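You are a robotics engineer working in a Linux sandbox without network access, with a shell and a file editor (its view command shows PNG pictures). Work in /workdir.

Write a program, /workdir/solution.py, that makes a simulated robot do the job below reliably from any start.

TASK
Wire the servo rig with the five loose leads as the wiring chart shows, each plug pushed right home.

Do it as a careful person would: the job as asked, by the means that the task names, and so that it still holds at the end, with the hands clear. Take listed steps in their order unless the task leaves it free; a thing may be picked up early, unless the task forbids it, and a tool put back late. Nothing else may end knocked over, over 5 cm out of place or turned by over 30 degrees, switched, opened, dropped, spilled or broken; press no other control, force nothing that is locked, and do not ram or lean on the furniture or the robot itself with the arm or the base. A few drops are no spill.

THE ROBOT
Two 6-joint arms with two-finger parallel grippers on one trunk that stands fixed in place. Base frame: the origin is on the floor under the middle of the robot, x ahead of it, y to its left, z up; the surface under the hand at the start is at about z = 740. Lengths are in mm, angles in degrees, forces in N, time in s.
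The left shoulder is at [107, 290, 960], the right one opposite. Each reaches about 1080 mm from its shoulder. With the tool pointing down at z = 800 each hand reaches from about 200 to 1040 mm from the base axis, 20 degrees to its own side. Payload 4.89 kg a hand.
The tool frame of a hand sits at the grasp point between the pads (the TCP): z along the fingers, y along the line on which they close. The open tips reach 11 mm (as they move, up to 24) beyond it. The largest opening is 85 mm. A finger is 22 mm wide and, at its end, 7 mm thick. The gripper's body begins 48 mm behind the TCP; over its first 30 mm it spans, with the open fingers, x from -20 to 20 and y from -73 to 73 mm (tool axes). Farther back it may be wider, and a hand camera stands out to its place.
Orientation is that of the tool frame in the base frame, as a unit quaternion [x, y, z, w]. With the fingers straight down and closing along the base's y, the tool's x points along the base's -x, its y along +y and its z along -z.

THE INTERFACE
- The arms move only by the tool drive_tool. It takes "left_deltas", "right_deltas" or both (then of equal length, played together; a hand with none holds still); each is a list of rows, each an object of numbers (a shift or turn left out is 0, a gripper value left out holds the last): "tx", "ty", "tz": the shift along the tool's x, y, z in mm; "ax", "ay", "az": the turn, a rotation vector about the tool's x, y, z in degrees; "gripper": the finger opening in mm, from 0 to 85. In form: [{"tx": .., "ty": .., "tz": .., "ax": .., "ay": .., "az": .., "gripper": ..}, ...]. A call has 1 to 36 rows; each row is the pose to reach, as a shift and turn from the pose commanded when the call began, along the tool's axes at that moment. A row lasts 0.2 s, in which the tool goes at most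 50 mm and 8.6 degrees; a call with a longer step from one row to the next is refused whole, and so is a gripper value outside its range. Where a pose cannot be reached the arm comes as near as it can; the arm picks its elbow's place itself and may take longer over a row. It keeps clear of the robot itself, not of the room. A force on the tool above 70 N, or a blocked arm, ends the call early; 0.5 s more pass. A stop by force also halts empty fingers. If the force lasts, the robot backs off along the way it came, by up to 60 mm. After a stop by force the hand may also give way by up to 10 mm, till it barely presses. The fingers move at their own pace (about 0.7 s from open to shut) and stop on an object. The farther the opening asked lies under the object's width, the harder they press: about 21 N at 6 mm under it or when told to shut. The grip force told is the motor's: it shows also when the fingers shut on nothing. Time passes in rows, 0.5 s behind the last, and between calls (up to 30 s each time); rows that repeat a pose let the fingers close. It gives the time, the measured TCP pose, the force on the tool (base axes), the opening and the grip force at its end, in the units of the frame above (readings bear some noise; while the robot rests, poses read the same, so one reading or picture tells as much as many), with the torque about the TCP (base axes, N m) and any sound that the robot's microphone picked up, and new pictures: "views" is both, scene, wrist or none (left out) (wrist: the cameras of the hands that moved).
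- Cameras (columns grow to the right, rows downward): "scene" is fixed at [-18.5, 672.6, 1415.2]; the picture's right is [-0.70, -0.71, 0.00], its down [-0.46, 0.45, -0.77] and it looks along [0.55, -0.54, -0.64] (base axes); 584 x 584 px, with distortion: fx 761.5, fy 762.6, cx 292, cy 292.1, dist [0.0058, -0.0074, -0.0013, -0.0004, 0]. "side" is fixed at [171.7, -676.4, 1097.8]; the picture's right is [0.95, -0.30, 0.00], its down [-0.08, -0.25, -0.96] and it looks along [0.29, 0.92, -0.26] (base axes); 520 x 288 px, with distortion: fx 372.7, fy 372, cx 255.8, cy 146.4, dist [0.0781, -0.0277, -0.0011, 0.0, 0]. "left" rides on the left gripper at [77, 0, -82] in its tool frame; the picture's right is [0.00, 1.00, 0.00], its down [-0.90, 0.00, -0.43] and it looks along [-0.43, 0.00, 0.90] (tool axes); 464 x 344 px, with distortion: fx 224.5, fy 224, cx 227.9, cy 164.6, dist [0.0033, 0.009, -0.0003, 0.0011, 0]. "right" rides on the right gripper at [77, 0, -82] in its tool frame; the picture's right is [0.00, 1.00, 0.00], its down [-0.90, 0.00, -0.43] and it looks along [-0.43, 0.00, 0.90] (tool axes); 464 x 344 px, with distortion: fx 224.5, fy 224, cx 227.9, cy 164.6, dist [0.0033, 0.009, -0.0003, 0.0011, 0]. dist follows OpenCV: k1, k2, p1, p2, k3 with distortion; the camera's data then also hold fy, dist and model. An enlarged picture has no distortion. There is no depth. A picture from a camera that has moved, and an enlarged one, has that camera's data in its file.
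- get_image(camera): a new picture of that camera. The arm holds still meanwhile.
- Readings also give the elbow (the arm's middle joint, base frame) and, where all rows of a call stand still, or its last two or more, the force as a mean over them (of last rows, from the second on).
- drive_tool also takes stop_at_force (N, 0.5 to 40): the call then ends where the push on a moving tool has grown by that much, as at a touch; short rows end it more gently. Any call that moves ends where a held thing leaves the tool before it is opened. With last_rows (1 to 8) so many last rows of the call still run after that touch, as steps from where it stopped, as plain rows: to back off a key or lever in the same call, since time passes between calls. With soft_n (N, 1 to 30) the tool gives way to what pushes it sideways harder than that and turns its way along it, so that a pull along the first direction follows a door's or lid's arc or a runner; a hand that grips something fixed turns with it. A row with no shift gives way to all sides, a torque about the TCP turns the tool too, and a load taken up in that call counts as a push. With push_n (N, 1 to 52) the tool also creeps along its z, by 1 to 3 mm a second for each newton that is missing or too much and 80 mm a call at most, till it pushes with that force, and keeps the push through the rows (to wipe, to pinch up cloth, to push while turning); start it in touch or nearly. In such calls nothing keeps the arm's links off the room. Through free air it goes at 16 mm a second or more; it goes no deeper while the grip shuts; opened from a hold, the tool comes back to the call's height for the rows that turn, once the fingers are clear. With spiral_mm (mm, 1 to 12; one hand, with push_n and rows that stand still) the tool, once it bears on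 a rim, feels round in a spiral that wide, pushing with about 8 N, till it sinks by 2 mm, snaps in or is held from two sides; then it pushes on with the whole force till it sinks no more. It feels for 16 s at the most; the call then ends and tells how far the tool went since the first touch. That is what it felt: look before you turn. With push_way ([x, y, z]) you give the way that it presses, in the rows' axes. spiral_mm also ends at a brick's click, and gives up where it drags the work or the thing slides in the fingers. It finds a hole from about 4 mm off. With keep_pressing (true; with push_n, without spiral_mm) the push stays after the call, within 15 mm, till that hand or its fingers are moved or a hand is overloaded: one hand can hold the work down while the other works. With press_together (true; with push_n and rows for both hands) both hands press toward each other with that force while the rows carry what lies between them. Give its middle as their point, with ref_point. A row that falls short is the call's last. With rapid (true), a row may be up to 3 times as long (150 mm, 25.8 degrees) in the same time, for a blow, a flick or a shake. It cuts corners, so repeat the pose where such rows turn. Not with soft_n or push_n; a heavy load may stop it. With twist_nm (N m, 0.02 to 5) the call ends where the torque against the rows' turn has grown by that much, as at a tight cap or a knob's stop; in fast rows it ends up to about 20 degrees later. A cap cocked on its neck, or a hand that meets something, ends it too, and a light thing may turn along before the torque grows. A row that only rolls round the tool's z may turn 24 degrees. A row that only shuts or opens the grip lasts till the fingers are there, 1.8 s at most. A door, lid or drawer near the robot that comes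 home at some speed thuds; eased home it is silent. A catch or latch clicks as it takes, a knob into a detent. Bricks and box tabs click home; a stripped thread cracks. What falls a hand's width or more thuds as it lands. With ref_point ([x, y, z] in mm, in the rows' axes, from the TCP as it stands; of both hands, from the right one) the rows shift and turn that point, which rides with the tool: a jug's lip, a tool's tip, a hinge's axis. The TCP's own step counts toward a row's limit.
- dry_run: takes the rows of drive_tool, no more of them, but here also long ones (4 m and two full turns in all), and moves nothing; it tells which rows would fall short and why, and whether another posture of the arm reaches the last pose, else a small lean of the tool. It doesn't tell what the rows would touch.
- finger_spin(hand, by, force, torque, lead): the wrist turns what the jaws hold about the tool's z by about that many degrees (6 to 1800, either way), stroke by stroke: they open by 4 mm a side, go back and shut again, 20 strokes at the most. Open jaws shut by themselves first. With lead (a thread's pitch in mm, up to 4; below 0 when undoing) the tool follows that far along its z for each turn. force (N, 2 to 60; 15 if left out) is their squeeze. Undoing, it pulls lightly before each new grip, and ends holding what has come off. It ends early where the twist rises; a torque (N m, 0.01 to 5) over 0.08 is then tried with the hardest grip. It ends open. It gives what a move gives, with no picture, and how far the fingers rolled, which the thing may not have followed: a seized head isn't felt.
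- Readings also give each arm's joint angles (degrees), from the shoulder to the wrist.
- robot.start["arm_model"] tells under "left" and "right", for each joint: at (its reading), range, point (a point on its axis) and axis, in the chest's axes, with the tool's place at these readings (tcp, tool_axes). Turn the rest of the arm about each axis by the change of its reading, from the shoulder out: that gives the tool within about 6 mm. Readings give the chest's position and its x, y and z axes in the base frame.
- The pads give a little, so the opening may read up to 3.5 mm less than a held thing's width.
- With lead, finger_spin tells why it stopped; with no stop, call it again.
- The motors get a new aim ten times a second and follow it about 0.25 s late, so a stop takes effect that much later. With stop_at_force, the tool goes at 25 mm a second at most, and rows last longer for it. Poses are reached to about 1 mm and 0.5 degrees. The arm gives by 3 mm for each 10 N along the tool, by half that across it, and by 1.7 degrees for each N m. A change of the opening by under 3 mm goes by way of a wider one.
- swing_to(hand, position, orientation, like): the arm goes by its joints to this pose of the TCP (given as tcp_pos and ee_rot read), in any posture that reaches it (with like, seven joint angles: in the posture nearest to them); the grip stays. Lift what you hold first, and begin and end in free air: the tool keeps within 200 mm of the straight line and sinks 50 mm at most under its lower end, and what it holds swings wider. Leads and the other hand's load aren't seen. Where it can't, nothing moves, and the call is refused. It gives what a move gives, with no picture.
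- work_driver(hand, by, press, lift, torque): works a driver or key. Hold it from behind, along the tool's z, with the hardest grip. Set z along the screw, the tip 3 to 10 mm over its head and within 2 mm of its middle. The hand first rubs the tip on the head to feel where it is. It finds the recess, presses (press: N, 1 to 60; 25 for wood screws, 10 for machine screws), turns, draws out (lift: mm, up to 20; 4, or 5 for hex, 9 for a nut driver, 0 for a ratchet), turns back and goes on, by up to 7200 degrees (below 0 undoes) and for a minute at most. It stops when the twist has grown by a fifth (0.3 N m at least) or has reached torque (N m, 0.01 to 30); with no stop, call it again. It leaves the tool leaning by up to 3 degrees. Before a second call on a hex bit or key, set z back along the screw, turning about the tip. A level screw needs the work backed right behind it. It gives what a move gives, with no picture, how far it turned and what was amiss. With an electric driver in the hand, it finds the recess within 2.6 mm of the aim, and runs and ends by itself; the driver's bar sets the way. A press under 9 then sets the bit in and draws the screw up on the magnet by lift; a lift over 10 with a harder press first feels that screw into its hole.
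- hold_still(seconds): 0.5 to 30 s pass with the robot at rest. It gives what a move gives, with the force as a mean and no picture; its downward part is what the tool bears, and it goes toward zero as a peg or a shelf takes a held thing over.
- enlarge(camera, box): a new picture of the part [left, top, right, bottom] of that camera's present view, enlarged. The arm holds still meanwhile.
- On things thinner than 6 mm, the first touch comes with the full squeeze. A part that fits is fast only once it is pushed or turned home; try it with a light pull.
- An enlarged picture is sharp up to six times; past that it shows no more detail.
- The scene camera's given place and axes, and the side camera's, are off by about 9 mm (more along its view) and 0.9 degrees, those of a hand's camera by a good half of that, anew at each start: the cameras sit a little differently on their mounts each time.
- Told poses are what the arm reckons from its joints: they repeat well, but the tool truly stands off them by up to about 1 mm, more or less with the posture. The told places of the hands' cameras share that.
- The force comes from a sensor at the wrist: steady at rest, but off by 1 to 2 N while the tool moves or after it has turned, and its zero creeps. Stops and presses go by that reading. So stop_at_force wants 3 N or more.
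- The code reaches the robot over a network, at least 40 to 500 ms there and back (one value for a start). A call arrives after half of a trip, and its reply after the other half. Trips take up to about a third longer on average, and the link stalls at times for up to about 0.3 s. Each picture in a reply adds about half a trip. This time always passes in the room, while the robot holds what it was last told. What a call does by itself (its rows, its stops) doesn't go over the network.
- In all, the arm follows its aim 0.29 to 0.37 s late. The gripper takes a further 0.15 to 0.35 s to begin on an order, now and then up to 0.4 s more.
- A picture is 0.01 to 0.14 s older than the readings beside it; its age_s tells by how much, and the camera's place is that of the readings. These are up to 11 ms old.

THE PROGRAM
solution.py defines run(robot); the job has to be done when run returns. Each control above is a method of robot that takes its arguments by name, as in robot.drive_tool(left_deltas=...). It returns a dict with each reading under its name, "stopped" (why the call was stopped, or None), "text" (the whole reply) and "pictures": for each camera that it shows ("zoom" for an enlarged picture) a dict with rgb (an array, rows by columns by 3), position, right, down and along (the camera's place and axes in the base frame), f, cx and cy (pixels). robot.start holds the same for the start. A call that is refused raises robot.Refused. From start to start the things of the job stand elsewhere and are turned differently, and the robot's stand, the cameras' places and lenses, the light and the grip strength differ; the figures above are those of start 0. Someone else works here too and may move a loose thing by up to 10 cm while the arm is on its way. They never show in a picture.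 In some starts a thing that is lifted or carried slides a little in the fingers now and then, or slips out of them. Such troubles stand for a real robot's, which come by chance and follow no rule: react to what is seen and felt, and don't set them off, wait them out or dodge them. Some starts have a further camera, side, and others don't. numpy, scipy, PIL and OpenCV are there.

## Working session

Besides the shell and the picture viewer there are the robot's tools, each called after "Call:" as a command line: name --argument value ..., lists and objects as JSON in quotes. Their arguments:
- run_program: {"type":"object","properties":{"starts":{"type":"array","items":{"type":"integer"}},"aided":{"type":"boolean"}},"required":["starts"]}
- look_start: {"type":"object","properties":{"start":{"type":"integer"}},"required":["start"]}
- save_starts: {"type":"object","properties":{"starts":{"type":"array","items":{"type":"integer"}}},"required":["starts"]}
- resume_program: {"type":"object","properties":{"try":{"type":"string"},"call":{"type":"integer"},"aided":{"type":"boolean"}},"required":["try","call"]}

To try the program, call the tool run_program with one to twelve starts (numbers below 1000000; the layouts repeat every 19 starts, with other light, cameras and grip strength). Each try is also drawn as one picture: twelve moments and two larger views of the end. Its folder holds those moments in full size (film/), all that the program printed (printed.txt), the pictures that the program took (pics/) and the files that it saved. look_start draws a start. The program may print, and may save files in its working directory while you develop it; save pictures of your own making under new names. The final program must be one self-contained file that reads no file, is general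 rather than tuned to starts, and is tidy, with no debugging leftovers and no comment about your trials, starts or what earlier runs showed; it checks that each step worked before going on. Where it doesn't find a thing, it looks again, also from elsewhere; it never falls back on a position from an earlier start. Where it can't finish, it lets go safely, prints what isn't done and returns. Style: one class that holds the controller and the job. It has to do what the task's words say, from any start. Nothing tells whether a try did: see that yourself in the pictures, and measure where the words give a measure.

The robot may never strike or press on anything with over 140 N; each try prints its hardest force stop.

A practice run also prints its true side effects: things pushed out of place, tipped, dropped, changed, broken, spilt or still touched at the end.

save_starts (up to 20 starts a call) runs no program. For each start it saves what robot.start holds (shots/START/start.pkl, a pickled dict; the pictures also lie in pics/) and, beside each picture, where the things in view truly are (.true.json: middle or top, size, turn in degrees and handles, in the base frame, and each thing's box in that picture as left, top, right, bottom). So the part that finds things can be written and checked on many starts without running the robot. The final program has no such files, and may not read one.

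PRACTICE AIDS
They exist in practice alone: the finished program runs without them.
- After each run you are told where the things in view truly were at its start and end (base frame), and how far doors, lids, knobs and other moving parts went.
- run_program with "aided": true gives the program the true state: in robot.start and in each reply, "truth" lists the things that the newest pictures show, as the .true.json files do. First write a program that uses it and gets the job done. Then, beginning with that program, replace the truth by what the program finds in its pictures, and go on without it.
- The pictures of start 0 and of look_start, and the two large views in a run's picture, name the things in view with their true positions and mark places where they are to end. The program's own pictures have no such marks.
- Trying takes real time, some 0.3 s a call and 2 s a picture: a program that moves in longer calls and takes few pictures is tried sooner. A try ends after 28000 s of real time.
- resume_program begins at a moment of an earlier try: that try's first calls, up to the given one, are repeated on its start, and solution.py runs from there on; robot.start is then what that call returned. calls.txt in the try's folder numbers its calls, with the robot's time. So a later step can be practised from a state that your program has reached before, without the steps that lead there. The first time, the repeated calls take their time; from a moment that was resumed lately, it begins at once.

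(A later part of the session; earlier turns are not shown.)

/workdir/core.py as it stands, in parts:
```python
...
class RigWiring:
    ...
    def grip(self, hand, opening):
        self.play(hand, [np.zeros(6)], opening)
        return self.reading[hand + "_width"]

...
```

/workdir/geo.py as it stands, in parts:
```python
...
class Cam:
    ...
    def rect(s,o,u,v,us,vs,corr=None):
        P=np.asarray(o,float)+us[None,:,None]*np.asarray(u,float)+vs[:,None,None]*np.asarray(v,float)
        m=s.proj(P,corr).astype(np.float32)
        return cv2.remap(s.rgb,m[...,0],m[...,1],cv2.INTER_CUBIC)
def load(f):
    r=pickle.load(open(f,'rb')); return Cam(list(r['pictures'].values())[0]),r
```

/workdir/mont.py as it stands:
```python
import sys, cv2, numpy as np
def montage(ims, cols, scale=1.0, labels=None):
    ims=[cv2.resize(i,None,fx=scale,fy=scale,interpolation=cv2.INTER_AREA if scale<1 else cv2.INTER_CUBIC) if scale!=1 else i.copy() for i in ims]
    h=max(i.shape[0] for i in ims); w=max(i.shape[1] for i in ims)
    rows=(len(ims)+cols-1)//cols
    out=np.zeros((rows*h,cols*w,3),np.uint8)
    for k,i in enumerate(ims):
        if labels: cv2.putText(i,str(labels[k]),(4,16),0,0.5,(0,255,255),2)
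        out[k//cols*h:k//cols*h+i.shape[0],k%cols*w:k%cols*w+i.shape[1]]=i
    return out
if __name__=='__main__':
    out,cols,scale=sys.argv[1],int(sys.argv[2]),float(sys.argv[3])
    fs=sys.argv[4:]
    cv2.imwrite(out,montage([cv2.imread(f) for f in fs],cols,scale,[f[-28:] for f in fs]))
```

View /workdir/v/a.png

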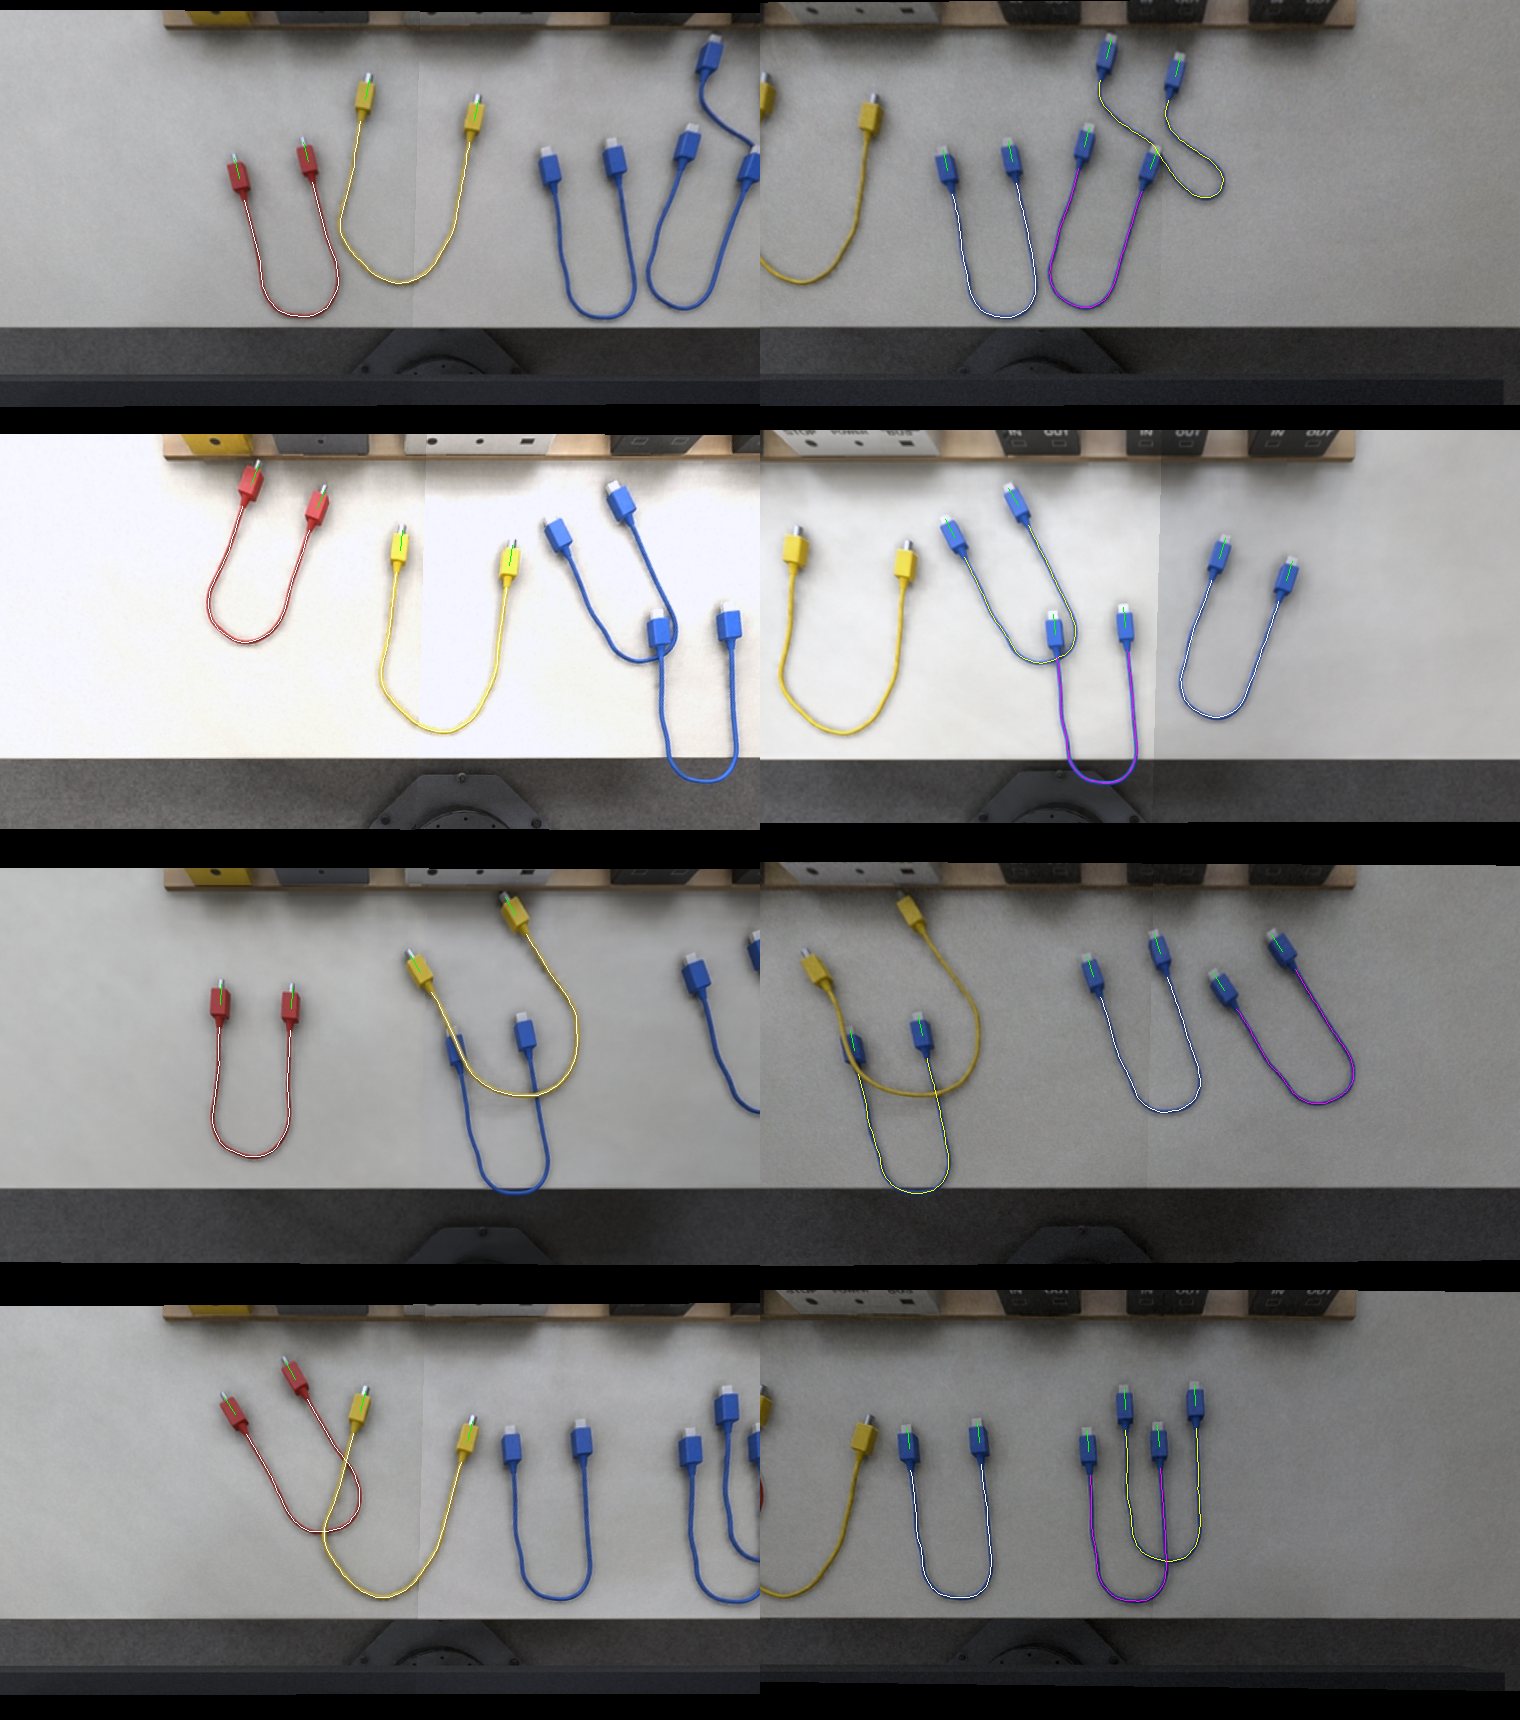

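```bash
cd /workdir; ls; wc -l src/*.py; cat src/00_head.py src/10_geo.py
```

```text
ba0.py
core.py
corr0l.pkl
corr0r.pkl
dbgload.py
debug.py
geo.py
lib0.py
mont.py
pics
runs
shots
solution.py
src
start0
t1.py
t2.py
v
   57 src/00_head.py
  209 src/10_geo.py
  214 src/20_leads.py
  134 src/50_ctl.py
  614 total
"""Wire the servo rig as its chart shows, with the two hand cameras as the only eyes.

Each hand first calibrates its camera on the rig's sockets. It then repeats one cycle: survey
the table, choose a plug, grip it, push it into its socket, and check the result.

Lengths are in mm and angles in degrees. The rig's frame has its origin on the table under the
middle of the socket faces, with x into the sockets, y to the left and z up. A plug's frame has
its origin in the middle of the body, with x towards the metal tip.
"""
import itertools
from types import SimpleNamespace

import cv2
import numpy as np
from scipy import ndimage
from scipy.optimize import least_squares
from scipy.spatial.transform import Rotation

# The rig: each socket's place along it and how its mouth looks.
SOCKETS = {
    "STOP": (335, "wide hole"),
    "BATTERY POWER": (235, "ringed hole"),
    "CONTROLLER STOP": (130, "wide hole"),
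    "CONTROLLER POWER": (85, "narrow hole"),
    "CONTROLLER BUS": (40, "slot"),
    "SHOULDER IN": (-66, "ringed slot"),
    "SHOULDER OUT": (-104, "ringed slot"),
    "ELBOW IN": (-186, "ringed slot"),
    "ELBOW OUT": (-224, "ringed slot"),
    "WRIST IN": (-306, "ringed slot"),
    "WRIST OUT": (-344, "ringed slot"),
}
SOCKET_HEIGHT = 30.0
LANDMARKS = [("red", (39, 335, 77)), ("orange", (64, -93, 66)),
             ("orange", (65, -205, 66)), ("orange", (64, -317, 66))]

# The wiring chart: the lead's colour, its left socket and its right socket.
CHART = [
    ("yellow", "STOP", "CONTROLLER STOP"),
    ("red", "BATTERY POWER", "CONTROLLER POWER"),
    ("blue", "CONTROLLER BUS", "SHOULDER IN"),
    ("blue", "SHOULDER OUT", "ELBOW IN"),
    ("blue", "ELBOW OUT", "WRIST IN"),
]

# The leads.
BODY = np.array([26.0, 16.0, 14.0])
BOOT_END = -23.0
TIP_LENGTH = {"yellow": 12.0, "red": 12.0, "blue": 10.0}
CABLE_LENGTH = {"yellow": 360.0, "red": 300.0, "blue": 300.0}

# The robot.
TABLE_Z = 740.0
COLOURS = {"left": ("red", "yellow"), "right": ("blue",)}
CAMERA_PLACE = np.array([77.0, 0.0, -82.0])
CAMERA_AXIS = np.array([-0.43, 0.0, 0.903])
FINGER_REACH = 24.0


# ---------------------------------------------------------------- geometry

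def turn(axis, degrees):
    return Rotation.from_euler(axis, degrees, degrees=True).as_matrix()


def wrap(degrees):
    return (degrees + 180.0) % 360.0 - 180.0


def direction(degrees):
    angle = np.radians(degrees)
    return np.stack([np.cos(angle), np.sin(angle)], -1)


def tool_axes(yaw=0.0, tilt=0.0, spin=0.0):
    """Fingers down, leaning forward by tilt, with the camera looking towards yaw."""
    return turn("z", yaw) @ turn("y", 180.0 - tilt) @ turn("z", spin)


def rig_frame(pose):
    """Origin and axes of the rig from its x, y, z and yaw."""
    return np.array(pose[:3]), turn("z", pose[3])


def socket_place(name):
    return np.array([0.0, SOCKETS[name][0], SOCKET_HEIGHT])


def make_view(picture):
    """A picture with its camera's data, in the base frame."""
    u, _, vt = np.linalg.svd(np.array([picture[k] for k in ("right", "down", "along")], float).T)
    return SimpleNamespace(
        rgb=np.asarray(picture["rgb"], np.float32), place=np.array(picture["position"], float),
        axes=u @ vt, focal=np.array([picture["f"], picture.get("fy", picture["f"])]),
        centre=np.array([picture["cx"], picture["cy"]]), dist=picture.get("dist"))


def reframe(view, origin, axes, mount=np.zeros(6)):
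    """The view in another frame, with the camera moved by its mounting error."""
    place = view.place + view.axes @ mount[:3]
    camera_axes = view.axes @ Rotation.from_rotvec(mount[3:], degrees=True).as_matrix()
    return SimpleNamespace(**{**vars(view), "place": (place - origin) @ axes,
                              "axes": axes.T @ camera_axes})


def project(view, points):
    local = (np.asarray(points, float) - view.place) @ view.axes
    depth = np.maximum(local[..., 2], 1e-3)
    x, y = local[..., 0] / depth, local[..., 1] / depth
    if view.dist is not None:
        k1, k2, p1, p2, k3 = view.dist[:5]
        r = np.minimum(x * x + y * y, 4.0)
        gain = 1 + r * (k1 + r * (k2 + r * k3))
        x, y = (x * gain + 2 * p1 * x * y + p2 * (r + 2 * x * x),
                y * gain + 2 * p2 * x * y + p1 * (r + 2 * y * y))
    return np.stack([x, y], -1) * view.focal + view.centre


def in_picture(view, pixels, margin=0.0):
    size = np.array(view.rgb.shape[1::-1]) - 1
    return np.all((pixels >= margin) & (pixels <= size - margin), -1)


def sample(image, pixels):
    pixels = np.clip(pixels, -1e4, 1e4).astype(np.float32)
    return cv2.remap(image, pixels[..., 0], pixels[..., 1], cv2.INTER_LINEAR)


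def plane_points(xs, ys, z):
    """A level grid, indexed by x and then y."""
    x, y = np.meshgrid(xs, ys, indexing="ij")
    return np.stack([x, y, np.full(x.shape, float(z))], -1)


def seen_at_height(eye, point, z):
    """Where the line of sight through a point meets the level z."""
    return (eye + (point - eye) * (z - eye[2]) / (point[2] - eye[2]))[:2]


# ---------------------------------------------------------------- colours

def balance(rgb):
    """Scale the channels so that the table, the largest pale thing in view, comes out grey."""
    pixels = rgb[::3, ::3].reshape(-1, 3)
    top, low = pixels.max(1), pixels.min(1)
    pale = pixels[(low > 0.6 * top) & (top > 0.55 * np.percentile(top, 85))]
    if len(pale) < 100:
        return rgb
    grey = np.median(pale, 0)
    return rgb * (grey.mean() / grey).astype(np.float32)


def colour_strength(rgb, colour):
    """How strongly each pixel has the colour: 0 on the table, about 0.5 on a thing of it."""
    r, g, b = np.moveaxis(rgb, -1, 0)
    excess = {"blue": np.minimum(b - r, 2.5 * (b - g)),
              "red": r - g - 2 * np.maximum(g - b, 0),
              "yellow": np.minimum(r, g) - b - np.maximum(r - 1.15 * g, 0),
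              "orange": np.minimum(1.5 * (r - 1.2 * g), 3 * (g - b))}[colour]
    return excess / (rgb.max(-1) + 25.0)


# ---------------------------------------------------------------- finding the rig

def landmark_blobs(view, colour, height):
    """Middles of the blobs of a colour that have the size of the button or of a servo's horn."""
    xs, ys = np.arange(250.0, 950.0, 2), np.arange(-750.0, 750.0, 2)
    strength = colour_strength(balance(view.rgb), colour)
    mask = sample(strength, project(view, plane_points(xs, ys, TABLE_Z + height))) > 0.25
    mask = ndimage.binary_opening(ndimage.binary_closing(mask, np.ones((3, 3))), np.ones((3, 3)))
    _, _, stats, middles = cv2.connectedComponentsWithStats(mask.astype(np.uint8))
    return [np.array([xs[0] + 2 * row, ys[0] + 2 * column])
            for (column, row), area in zip(middles[1:], stats[1:, 4] * 4) if 250 < area < 1600]


def locate_rig(views):
    """The rig's rough pose from the stop button and the three horns, or None."""
    model = np.array([complex(*place[:2]) for _, place in LANDMARKS])
    kinds = {(colour, place[2]) for colour, place in LANDMARKS}
    blobs = {colour: np.array([complex(*middle) for view in views
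                               for middle in landmark_blobs(view, colour, height)])
             for colour, height in kinds}
    found = [blobs[colour] for colour, _ in LANDMARKS]
    if not all(len(candidates) for candidates in found):
        return None
    best, best_miss = None, 14.0
    for button, horn in itertools.product(found[0], found[-1]):
        heading = np.exp(1j * np.angle((horn - button) / (model[-1] - model[0])))
        expected = (button + horn) / 2 + heading * (model - (model[0] + model[-1]) / 2)
        nearest = np.array([c[np.argmin(abs(c - e))] for c, e in zip(found, expected)])
        miss = abs(nearest - expected).max()
        if miss < best_miss:
            origin = (nearest - heading * model).mean()
            best = np.array([origin.real, origin.imag, TABLE_Z, np.degrees(np.angle(heading))])
            best_miss = miss
    return best


FACE_STEP = 0.25


def mouth_template(kind):
    """The look of a socket's mouth from the front."""
    z, y = np.mgrid[-28:29, -38:39] * FACE_STEP
    if "slot" in kind:
        outside = np.maximum(abs(y) - 5.8, abs(z) - 3.55)
    else:
        outside = np.hypot(y, z) - (4.6 if kind == "wide hole" else 3.35)
    hole = np.clip(0.5 - outside / FACE_STEP, 0, 1)
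    ring = np.clip(1.7 - abs(outside - 0.3) / FACE_STEP, 0, 1)
    look = {"ringed slot": ring - 0.08 * hole, "ringed hole": ring - 0.7 * hole}.get(kind, -hole)
    return cv2.GaussianBlur(look.astype(np.float32), (0, 0), 1.4)


def mouth_scores(view, name, reach):
    """How well the socket's mouth fits at each shift along the face (rows: up, columns: left)."""
    template = mouth_template(SOCKETS[name][1])
    rows, columns = np.array(template.shape) // 2 + int(reach / FACE_STEP)
    z, y = np.mgrid[-rows:rows + 1, -columns:columns + 1] * FACE_STEP
    pixels = project(view, socket_place(name) + np.stack([0 * y, y, z], -1))
    face = sample(view.rgb.mean(-1), pixels)
    return cv2.matchTemplate(face, template, cv2.TM_CCOEFF_NORMED)


def find_mouths(view, reach):
    """Pixels of the sockets' mouths, sought as one pattern within reach of where they should be."""
    names = [n for n in SOCKETS if in_picture(view, project(view, socket_place(n)), 18)]
    if not names:
        return {}
    scores = {name: mouth_scores(view, name, reach) for name in names}
    slack = 2 * int(min(reach, 3.5) / FACE_STEP) + 1
    pattern = sum(np.maximum(ndimage.maximum_filter(s, slack), 0) ** 2 for s in scores.values())
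    near = ndimage.maximum_filter(pattern == pattern.max(), slack)
    mouths = {}
    for name, score in scores.items():
        row, column = np.unravel_index(np.argmax(score * near), score.shape)
        if score[row, column] > 0.5 and 0 < min(row, column) and max(row, column) < len(score) - 1:
            patch = score[row - 1:row + 2, column - 1:column + 2]
            peak = np.array([column + peak_shift(patch[1]), row + peak_shift(patch[:, 1])])
            shift = (peak - len(score) // 2) * FACE_STEP
            mouths[name] = project(view, socket_place(name) + np.r_[0, shift])
    return mouths


def peak_shift(three):
    bend = three[0] - 2 * three[1] + three[2]
    return float(np.clip(0.5 * (three[0] - three[2]) / min(bend, -1e-6), -1, 1))


def adjust(sightings, state, rough_pose):
    """Fit the rig's pose (4 values) and the camera's mounting error (6) to sighted mouths."""
    prior = np.r_[rough_pose, np.zeros(6)]
    spread = np.array([12, 12, 5, 1.5, 4, 4, 4, 0.6, 0.6, 0.6])

    def misses(values):
        parts = [np.zeros(0)]
        for view, mouths in sightings:
            if mouths:
                seen = reframe(view, *rig_frame(values[:4]), values[4:])
                pixels = project(seen, [socket_place(name) for name in mouths])
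                parts.append((pixels - list(mouths.values())).ravel())
        return np.concatenate(parts)

    fit = least_squares(lambda v: np.r_[misses(v) / 0.4, 0.6 * (v - prior) / spread], state,
                        loss="soft_l1", x_scale=spread)
    return fit.x, abs(misses(fit.x))
```

```bash
cd /workdir; cat src/20_leads.py src/50_ctl.py; cat debug.py dbgload.py geo.py
```

```text
# ---------------------------------------------------------------- finding plugs

def top_view(views, xs, ys, z):
    """Views from one place joined into a picture of the level z (rows: x, columns: y)."""
    points, step, eye = plane_points(xs, ys, z), xs[1] - xs[0], views[0].place
    rgb = np.zeros(points.shape, np.float32)
    for view in views:
        pixels = project(view, points)
        inside = in_picture(view, pixels)
        rgb[inside] = sample(balance(view.rgb), pixels)[inside]
    return SimpleNamespace(
        rgb=rgb, place=eye, axes=np.array([[0.0, 1, 0], [1, 0, 0], [0, 0, -1]]), dist=None,
        focal=np.full(2, (eye[2] - z) / step), centre=(eye[1::-1] - [ys[0], xs[0]]) / step,
        xs=xs, ys=ys, z=z)


def colour_mask(rgb, colour):
    """0 off the colour and 1 on it, with soft edges."""
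    return np.clip((colour_strength(rgb, colour) - 0.1) / 0.2, 0, 1)


def map_value(image, top, points):
    """A top view's image at points (x, y) of its level."""
    step = top.xs[1] - top.xs[0]
    cells = (np.asarray(points) - [top.xs[0], top.ys[0]]) / step
    return ndimage.map_coordinates(image, np.moveaxis(cells, -1, 0), order=1)


def outline_distance(view, pixels, place, axes):
    """Signed distance (mm) of pixels from the outline of a plug's body and boot."""
    rounding = 1.5
    corners = np.array(list(itertools.product((-1, 1), repeat=3))) * (BODY / 2 - rounding)
    spine = np.array([[-13.0, 0, 0], [BOOT_END + 0.5, 0, 0], [BOOT_END - 5, 0, 0]])
    points = place + np.vstack([corners, spine]) @ axes.T
    image = project(view, points)
    scale = view.focal.mean() / ((points - view.place) @ view.axes[:, 2])

    def from_segment(a, b):
        share = np.clip((pixels - a) @ (b - a) / max((b - a) @ (b - a), 1e-9), 0, 1)
        return np.linalg.norm(pixels - a - share[:, None] * (b - a), axis=1), share

    hull = image[cv2.convexHull(image[:8].astype(np.float32), returnPoints=False).ravel()]
    edges = list(zip(hull, np.roll(hull, -1, 0)))
    inside = np.all([(pixels - a) @ [a[1] - b[1], b[0] - a[0]] >= 0 for a, b in edges], 0)
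    body = np.min([from_segment(a, b)[0] for a, b in edges], 0) * np.where(inside, -1, 1)
    boot, share = from_segment(image[8], image[9])
    cable, _ = from_segment(image[9], image[10])
    return np.min([body / scale[:8].mean() - rounding, cable / scale[10] - 1.8,
                   boot / scale[8:10].mean() - (4.0 - 1.5 * share) + 0.7 * (share >= 1)], 0)


def plug_axes(heading, pitch=0.0):
    return turn("z", heading) @ turn("y", pitch)


def fit_plug(view, mask, guess, spread):
    """Fit a plug's outline to a colour mask.

    The pose is x, y, z, heading and pitch; spread says how far each may be off (0: it is known).
    Gives the pose and the share of the outline's inside that has the colour.
    """
    guess, spread = np.array(guess, float), np.array(spread, float)
    free, pose = spread > 0, guess.copy()
    pixel = ((guess[:3] - view.place) @ view.axes[:, 2]) / view.focal.mean()

    def distance(pixels, values):
        pose[free] = values
        return outline_distance(view, pixels, pose[:3], plug_axes(*pose[3:]))

    def around(blur):
        stride, radius = max(1, int(blur / pixel)), int(42 / pixel)
        middle = project(view, pose[:3]).astype(int)
        grid = np.mgrid[-radius:radius:stride, -radius:radius:stride].reshape(2, -1).T + middle
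        grid = grid[in_picture(view, grid)]
        return grid, distance(grid, pose[free]), mask[grid[:, 1], grid[:, 0]]

    for blur in (1.5, max(0.3, 0.7 * pixel)):
        grid, outside, seen = around(blur)
        band = abs(outside) < 5 * blur
        if band.sum() < 30:
            return guess, 0.0
        grid, seen = grid[band], seen[band]
        weight = 40 / np.sqrt(len(seen))

        def misses(values):
            drawn = 0.5 - 0.5 * np.tanh(distance(grid, values) / blur)
            return np.r_[weight * (drawn - seen), 0.3 * (values - guess[free]) / spread[free]]

        pose[free] = least_squares(misses, pose[free], x_scale=spread[free], method="lm",
                                   xtol=1e-5, ftol=1e-4, max_nfev=80).x
    _, outside, seen = around(1.0)
    return pose, float(seen[outside < -0.5].mean()) if (outside < -0.5).any() else 0.0


def plug_template(heading):
    """Weights that respond to a plug's body and boot, and not to cables."""
    x, y = np.mgrid[-30:31, -30:31]
    cos, sin = direction(heading)
    along, across = x * cos + y * sin, abs(y * cos - x * sin)
    body = (abs(along) <= 12) & (across <= 7)
    boot = (along < -15) & (along > -29) & (across <= 2)
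    shoulders = (along < -19) & (along > -27) & (across > 6) & (across < 11)
    front = (along > 17) & (along < 24) & (across < 8)
    sides = (abs(along) <= 12) & (across > 11) & (across < 16)
    parts = ((body, 0.8), (boot, 0.2), (shoulders, -0.1), (front, -0.2), (sides, -0.25))
    return sum(part * weight / part.sum() for part, weight in parts).astype(np.float32)


def find_plugs(top, mask, count):
    """Poses of up to count plugs that lie on the table, in a top view of 1 mm a pixel."""
    headings = np.arange(-180, 180, 10)
    responses = np.array([cv2.filter2D(mask, -1, plug_template(h)) for h in headings])
    best, x, y = responses.max(0), *np.meshgrid(top.xs, top.ys, indexing="ij")
    plugs = []
    while len(plugs) < count and best.max() > 0.5:
        row, column = np.unravel_index(best.argmax(), best.shape)
        guess = [top.xs[row], top.ys[column], BODY[2] / 2,
                 headings[responses[:, row, column].argmax()], 0]
        pose, cover = fit_plug(top, mask, guess, (3, 3, 0, 10, 0))
        best[np.hypot(x - guess[0], y - guess[1]) < 14] = 0
        if cover > 0.55 and all(np.linalg.norm(pose[:2] - p[:2]) > 13 for p in plugs):
            plugs.append(pose)
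    return plugs


# ---------------------------------------------------------------- tracing cables

TRACE_STEP = 4.0


def boot_end(top, pose):
    """Where a plug's cable begins in a top view."""
    return seen_at_height(top.place, pose[:3] + plug_axes(*pose[3:]) @ [BOOT_END, 0, 0], top.z)


def follow_cable(top, toll, start, ends, length):
    """The likeliest course of a cable of about this length from one plug to each of some others.

    A beam search that pays toll for every step off the cable's colour, and also for bending.
    Gives (cost, points, total turn) for each end that was reached, by the end's index.
    """
    bends = np.arange(-25.0, 26.0, 5.0)
    places, headings = boot_end(top, start)[None], np.array([start[3] + 180.0])
    costs, trail, courses = np.zeros(1), [], {}
    goals = [boot_end(top, end) for end in ends]
    for count in range(1, int(1.15 * length / TRACE_STEP)):
        parents = np.repeat(np.arange(len(costs)), len(bends))
        bend = np.tile(bends, len(costs))
        headings = headings[parents] + bend
        steps = TRACE_STEP * direction(headings)
        places = places[parents] + steps
        costs = costs[parents] + (bend / 16) ** 2 + 2 + sum(
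            map_value(toll - 1, top, places - share * steps) for share in (0, 0.5))
        order = np.argsort(costs)[:12000]
        cells = np.round(np.c_[places / 1.5, headings / 10][order]) @ [1e6, 1e3, 1]
        keep = order[np.sort(np.unique(cells, return_index=True)[1])[:1200]]
        places, headings, costs = places[keep], headings[keep], costs[keep]
        trail.append((places, parents[keep]))
        shortfall = (count * TRACE_STEP - length) / 7.0
        if count * TRACE_STEP < 0.8 * length:
            continue
        for index, (goal, end) in enumerate(zip(goals, ends)):
            gap, kink = np.linalg.norm(places - goal, axis=1), wrap(end[3] - headings)
            total = costs + (gap / 2.5) ** 2 + (kink / 20) ** 2 + shortfall ** 2
            state = int(total.argmin())
            if gap[state] < 12 and total[state] < courses.get(index, [np.inf])[0]:
                cost, whole_turn = total[state], headings[state] + kink[state] - start[3] - 180
                points = []
                for earlier, links in reversed(trail):
                    points.append(earlier[state])
                    state = links[state]
                courses[index] = (cost, np.array([boot_end(top, start)] + points[::-1]), whole_turn)
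    return courses


def pairings(items):
    """All ways to split the items into pairs."""
    if not items:
        yield []
    for partner in items[1:]:
        for rest in pairings([item for item in items[1:] if item != partner]):
            yield [(items[0], partner)] + rest


def trace_leads(top, masks, colour, plugs):
    """Join the plugs of one colour in pairs by their cables; gives the leads and how sure it is."""
    ridge = cv2.GaussianBlur(np.maximum(colour_strength(top.rgb, colour), 0), (0, 0), 1.0)
    level = np.maximum(ndimage.maximum_filter(ridge, 7), 0.15)
    hidden = np.max([mask for other, mask in masks.items() if other != colour], 0)
    toll = np.clip(1 - ridge / level, 0, 1) * (1 - 0.6 * hidden)
    courses = {}
    for a in range(len(plugs) - 1):
        found = follow_cable(top, toll, plugs[a].pose, [p.pose for p in plugs[a + 1:]],
                             CABLE_LENGTH[colour])
        courses.update({(a, a + 1 + k): course for k, course in found.items()})

    def cost(pairs):
        if not all(pair in courses for pair in pairs):
            return np.inf
        shared = sum((np.linalg.norm(courses[p][1][:, None] - courses[q][1], axis=2).min(1) < 2.6)
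                     .sum() for p, q in itertools.combinations(pairs, 2))
        return sum(courses[pair][0] for pair in pairs) + 1.5 * shared

    ranked = sorted((cost(pairs), pairs) for pairs in pairings(list(range(len(plugs)))))
    if not np.isfinite(ranked[0][0]):
        return [], 0.0
    leads = []
    for a, b in ranked[0][1]:
        cost, points, whole_turn = courses[a, b]
        leads.append(SimpleNamespace(colour=colour, ends=[plugs[a], plugs[b]], course=points,
                                     turn=whole_turn, cost=cost))
    return leads, ranked[1][0] - ranked[0][0] if len(ranked) > 1 else np.inf


class RigWiring:
    """The arms' controller and the wiring job."""

    def __init__(self, robot):
        self.robot = robot
        self.reading = dict(robot.start)
        self.aim = {hand: self.base_pose(hand) for hand in COLOURS}
        self.frame = {hand: (np.zeros(3), np.eye(3)) for hand in COLOURS}
        self.mount = {hand: np.zeros(6) for hand in COLOURS}
        self.heard = ""

    # ------------------------------------------------------------ arms

    def base_pose(self, hand):
        return (np.array(self.reading[hand + "_tcp_pos"], float),
                Rotation.from_quat(self.reading[hand + "_ee_rot"]).as_matrix())

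    def pose(self, hand):
        """The tool's measured pose in the hand's working frame."""
        (origin, axes), (place, tool) = self.frame[hand], self.base_pose(hand)
        return (place - origin) @ axes, axes.T @ tool

    def force(self, hand):
        return np.array(self.reading[hand + "_contact_force"]) @ self.frame[hand][1]

    def note(self, reply):
        self.reading.update(reply)
        self.heard += "".join(line for line in reply["text"].splitlines() if "heard" in line)
        return reply

    def rows_to(self, hand, place, axes, step):
        """Rows that lead straight from the commanded pose to a pose of the working frame."""
        origin, frame = self.frame[hand]
        start, tool = self.aim[hand]
        shift = (origin + frame @ place - start) @ tool
        rotation = Rotation.from_matrix(tool.T @ frame @ axes).as_rotvec(degrees=True)
        count = int(max(1, np.ceil(np.linalg.norm(shift) / step),
                        np.ceil(np.linalg.norm(rotation) / 8.0)))
        return [np.r_[shift, rotation] * (k + 1) / count for k in range(count)]

    def play(self, hand, rows, grip=None, **options):
        """Run rows of shift and turn, and keep track of the commanded pose."""
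        fingers = {} if grip is None else {"gripper": grip}
        deltas = [dict(zip(("tx", "ty", "tz", "ax", "ay", "az"), map(float, row)), **fingers)
                  for row in rows]
        reply = self.note(self.robot.drive_tool(**{hand + "_deltas": deltas}, **options))
        start, tool = self.aim[hand]
        self.aim[hand] = (start + tool @ rows[-1][:3],
                          tool @ Rotation.from_rotvec(rows[-1][3:], degrees=True).as_matrix())
        if reply["stopped"]:
            self.aim[hand] = self.base_pose(hand)
        return not reply["stopped"]

    def move(self, hand, place, axes=None, grip=None, step=45.0, rest=0, **options):
        """Go straight through free air; tells whether the tool got there."""
        place = np.array(place, float)
        axes = self.pose(hand)[1] if axes is None else axes
        while True:
            rows = self.rows_to(hand, place, axes, step)
            rows += rows[-1:] * rest
            if not self.play(hand, rows[:36], grip, **options):
                return False
            if len(rows) <= 36:
                break
        (aimed, aimed_axes), (actual, actual_axes) = self.aim[hand], self.base_pose(hand)
        twist = Rotation.from_matrix(aimed_axes.T @ actual_axes).as_rotvec()
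        arrived = np.linalg.norm(actual - aimed) < 4 and np.linalg.norm(twist) < 0.04
        trust = 0.25 if arrived else 1.0
        self.aim[hand] = (aimed + trust * (actual - aimed),
                          aimed_axes @ Rotation.from_rotvec(trust * twist).as_matrix())
        return arrived

    def grip(self, hand, opening):
        self.play(hand, [np.zeros(6)], opening)
        return self.reading[hand + "_width"]

    # ------------------------------------------------------------ cameras

    def snapshot(self, hand, box=None):
        """A view of the hand's camera, as told, in the base frame."""
        if box is None:
            return make_view(self.note(self.robot.get_image(camera=hand))["pictures"][hand])
        reply = self.robot.enlarge(camera=hand, box=[int(edge) for edge in box])
        return make_view(self.note(reply)["pictures"]["zoom"])

    def look(self, hand, box=None):
        """A view in the rig's frame, with the camera's mounting error taken out."""
        return reframe(self.snapshot(hand, box), *self.frame[hand], self.mount[hand])

    def point_camera(self, hand, target, axes, distance):
        place = target - axes @ (distance * CAMERA_AXIS + CAMERA_PLACE)
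        return self.move(hand, place, axes, grip=85, rest=1)

    # ------------------------------------------------------------ finding the rig

    def find_rig(self):
        """The rig's rough pose, from the first pictures or else from further places."""
        views = [make_view(self.robot.start["pictures"][hand]) for hand in COLOURS]
        for x, y, z in ((480, 280, 1120), (400, 200, 1180), (560, 380, 1150), (330, 330, 1100)):
            pose = locate_rig(views)
            if pose is not None:
                return pose
            for hand, side in (("left", 1), ("right", -1)):
                self.move(hand, (x, side * y, z), tool_axes(), grip=85)
            views += [self.snapshot(hand) for hand in COLOURS]
        return locate_rig(views)

    def park(self, hand):
        self.move(hand, (-170, 480 if hand == "left" else -520, 300), tool_axes())

    def calibrate(self, hand, rough_pose):
        """Fit the rig's pose and the camera's mounting to views of the sockets."""
        middle, outer, inner = {"left": (110, 285, 160), "right": (-205, -270, -10)}[hand]
        outlooks = [(middle, 0, 25, 0, 230), (outer, 0, 12, 0, 210), (middle, 0, 15, 50, 250),
                    (middle, 0, 15, -50, 250), (inner, 0, 38, 0, 250), (middle, 30, 25, 0, 230),
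                    (middle, -30, 25, 0, 230), (outer, 0, 32, 0, 250)]
        state, sightings = np.r_[rough_pose, np.zeros(6)], []

        def sight(view, reach):
            return view, find_mouths(reframe(view, *rig_frame(state[:4]), state[4:]), reach)

        for along, yaw, tilt, spin, distance in outlooks:
            self.frame[hand] = rig_frame(state[:4])
            self.point_camera(hand, np.array([0, along, SOCKET_HEIGHT]),
                              tool_axes(yaw, tilt, spin), distance)
            settled = sum(len(mouths) > 1 for _, mouths in sightings) >= 3
            sightings.append(sight(self.snapshot(hand, (122, 85, 334, 244)), 7 if settled else 16))
            state, _ = adjust(sightings, state, rough_pose)
        sightings = [sight(view, 2.5) for view, _ in sightings]
        state, misses = adjust(sightings, state, rough_pose)
        self.frame[hand], self.mount[hand] = rig_frame(state[:4]), state[4:]
        return sum(len(mouths) > 1 for _, mouths in sightings) >= 5 and np.median(misses) < 0.5


import pickle as _pk
class _Spy:
    def __init__(s,robot):
        s.r=robot; s.start=robot.start; s.Refused=robot.Refused; s.n=0; s.tag=''; s.job=None
    def __getattr__(s,name):
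        f=getattr(s.r,name)
        def call(**kw):
            r=f(**kw); s.n+=1
            if r.get('pictures'):
                import sys
                fr=sys._getframe(1); names=[]
                while fr is not None and len(names)<4: names.append(fr.f_code.co_name); fr=fr.f_back
                who=[n for n in names if n not in('look','snapshot','<listcomp>')][0]
                d=dict(r); d['kw']=kw; d['pictures']={k:{**p,'rgb':cv2.imencode('.png',p['rgb'])[1]} for k,p in r['pictures'].items()}
                if s.job is not None: d['frame']=s.job.frame; d['mount']=s.job.mount
                _pk.dump(d,open(f'p{s.n:03d}_{who}.pkl','wb'))
            return r
        return call
import pickle,cv2,glob,numpy as np
import core
from mont import montage
def load(f):
    d=pickle.load(open(f,'rb'))
    for p in d['pictures'].values(): p['rgb']=cv2.imdecode(p['rgb'],1)
    d['hand']=d['kw'].get('camera'); d['raw']=core.make_view(list(d['pictures'].values())[0])
    if 'frame' in d and d['hand'] in d['frame']: d['view']=core.reframe(d['raw'],*d['frame'][d['hand']],d['mount'][d['hand']])
    return d
def bgr(rgb): return np.ascontiguousarray(np.clip(rgb,0,255).astype(np.uint8)[...,::-1])
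import numpy as np, cv2, pickle, glob
from scipy.spatial.transform import Rotation as Rot
from mont import montage
class Cam:
    def __init__(s,p,hand=None,reply=None):
        s.rgb=p['rgb']; s.pos=np.array(p['position'],float)
        M=np.array([p['right'],p['down'],p['along']],float).T
        u,_,vt=np.linalg.svd(M); s.R=u@vt
        s.f=p['f']; s.fy=p.get('fy',p['f']); s.cx=p['cx']; s.cy=p['cy']; s.dist=p.get('dist')
        s.corr=np.zeros(6)
    def frame(s,corr=None):
        c=s.corr if corr is None else corr
        return s.pos+s.R@c[:3], s.R@Rot.from_rotvec(c[3:6]).as_matrix()
    def proj(s,P,corr=None):
        pos,R=s.frame(corr)
        q=(np.asarray(P,float)-pos)@R
        x=q[...,0]/q[...,2]; y=q[...,1]/q[...,2]
        if s.dist is not None:
            k1,k2,p1,p2,k3=s.dist; r=x*x+y*y; g=1+k1*r+k2*r*r+k3*r**3
            x,y=x*g+2*p1*x*y+p2*(r+2*x*x), y*g+p1*(r+2*y*y)+2*p2*x*y
        return np.stack([s.f*x+s.cx,s.fy*y+s.cy],-1)
    def rect(s,o,u,v,us,vs,corr=None):
        P=np.asarray(o,float)+us[None,:,None]*np.asarray(u,float)+vs[:,None,None]*np.asarray(v,float)
        m=s.proj(P,corr).astype(np.float32)
        return cv2.remap(s.rgb,m[...,0],m[...,1],cv2.INTER_CUBIC)
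def load(f):
    r=pickle.load(open(f,'rb')); return Cam(list(r['pictures'].values())[0]),r
```

```bash
cd /workdir; cat > /tmp/g.py <<'E'
import sys; sys.path.insert(0,'/workdir')
from geo import *
out=[]
for f,u in (('a0',[-1,0,0]),('a1',[-1,0,0])):
    c,r=load(f'runs/007_start3/{f}.pkl')
    print(c.pos,c.R[:,2],c.rgb.shape,c.f)
    us=np.arange(-75,75,0.2); vs=np.arange(-90,35,0.2)
    im=c.rect([450,-50,950],u,[0,0,-1],us,vs)
    im=np.ascontiguousarray(im[...,::-1])
    for v in range(-90,35,10):
        y=int((v+90)/0.2); cv2.line(im,(0,y),(20,y),(0,0,255),1); cv2.putText(im,str(v),(22,y+4),0,0.4,(0,0,255))
    for v in range(-70,75,10):
        x=int((v+75)/0.2); cv2.line(im,(x,im.shape[0]-15),(x,im.shape[0]),(0,0,255),1); cv2.putText(im,str(v),(x-8,im.shape[0]-18),0,0.4,(0,0,255))
    out.append(im)
cv2.imwrite('v/grip.png',np.hstack(out))
E
python3 /tmp/g.py; cat solution.py | tail -40
```

```text
[450.5 308.4 993. ] [ 0.00191443 -0.99672112 -0.08089099] (348, 464, 3) 650.4
[450.5 308.3 993. ] [ 0.00180663 -0.99671323 -0.08099058] (348, 464, 3) 650.4
            if grip is not None: row['gripper']=grip
            rows.append(row)
        return s.upd(s.r.drive_tool(**{h+'_deltas':rows},**kw))
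    def pic(s,cam,tag,box=None):
        r=s.r.get_image(camera=cam) if box is None else s.r.enlarge(camera=cam,box=box)
        s.upd(r)
        p=list(r['pictures'].values())[0]
        cv2.imwrite(tag+'.png',p['rgb'][...,::-1])
        pickle.dump(r,open(tag+'.pkl','wb'))
        print(tag,p['rgb'].shape,{k:v for k,v in p.items() if k!='rgb'})
        return r
def show(x,h,tag=''):
    l=x.last
    extra=[t for t in l['text'].split('\n') if not t.startswith(('clock','left_','right_','chest','right joints','left joints'))]
    print(tag,l['clock'],l[h+'_tcp_pos'],'F',l[h+'_contact_force'],'T',l[h+'_ft_torque'],'w',l[h+'_width'],l[h+'_grip_force'],l['stopped'],extra)
def delta(x,h,d,n=1,hold=0,grip=None,**kw):
    p0,R0=x.pose(h); d=R0.T@np.array(d,float)
    rows=[dict(zip(('tx','ty','tz'),map(float,d*k/n))) for k in list(range(1,n+1))+[n]*hold]
    if grip is not None:
        for r in rows: r['gripper']=grip
    return x.upd(x.r.drive_tool(**{h+'_deltas':rows},**kw))
def settle(x,h,p,R,grip=None):
    x.move(h,p,R,grip,hold=1); x.move(h,p,R,grip,hold=1)
def plugs(x,col):
    return [(t['centre'],t['yaw'],t['tilt']) for t in x.last.get('truth',[]) if t['name']==col+' plug']
def grasp(x,h,c,head,back=3,z=765.5):
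    a=np.radians(head); p=np.array([c[0]-back*np.cos(a),c[1]-back*np.sin(a),z])
    x.move(h,p+[0,0,70],ori(head),30)
    settle(x,h,p+[0,0,20],ori(head),30); show(x,h,'above')
    x.move(h,p,ori(head),30,step=5,stop_at_force=8); show(x,h,'down')
    delta(x,h,[0,0,0],grip=0); show(x,h,'shut')
    delta(x,h,[0,0,40],n=3); show(x,h,'lift')
def run(robot):
    x=X(robot)
    x.move('right',[450,-50,950],ori(90),28,hold=3)
    x.move('left',[450,330,1000],ori(-90,0),85)
    x.move('left',[450,200,1020],ori(-90,60),85,hold=2)
    x.pic('left','a0',[150,70,310,190])
    x.move('right',[450,-50,950],ori(0),28,hold=3)
    x.pic('left','a1',[150,70,310,190])
```

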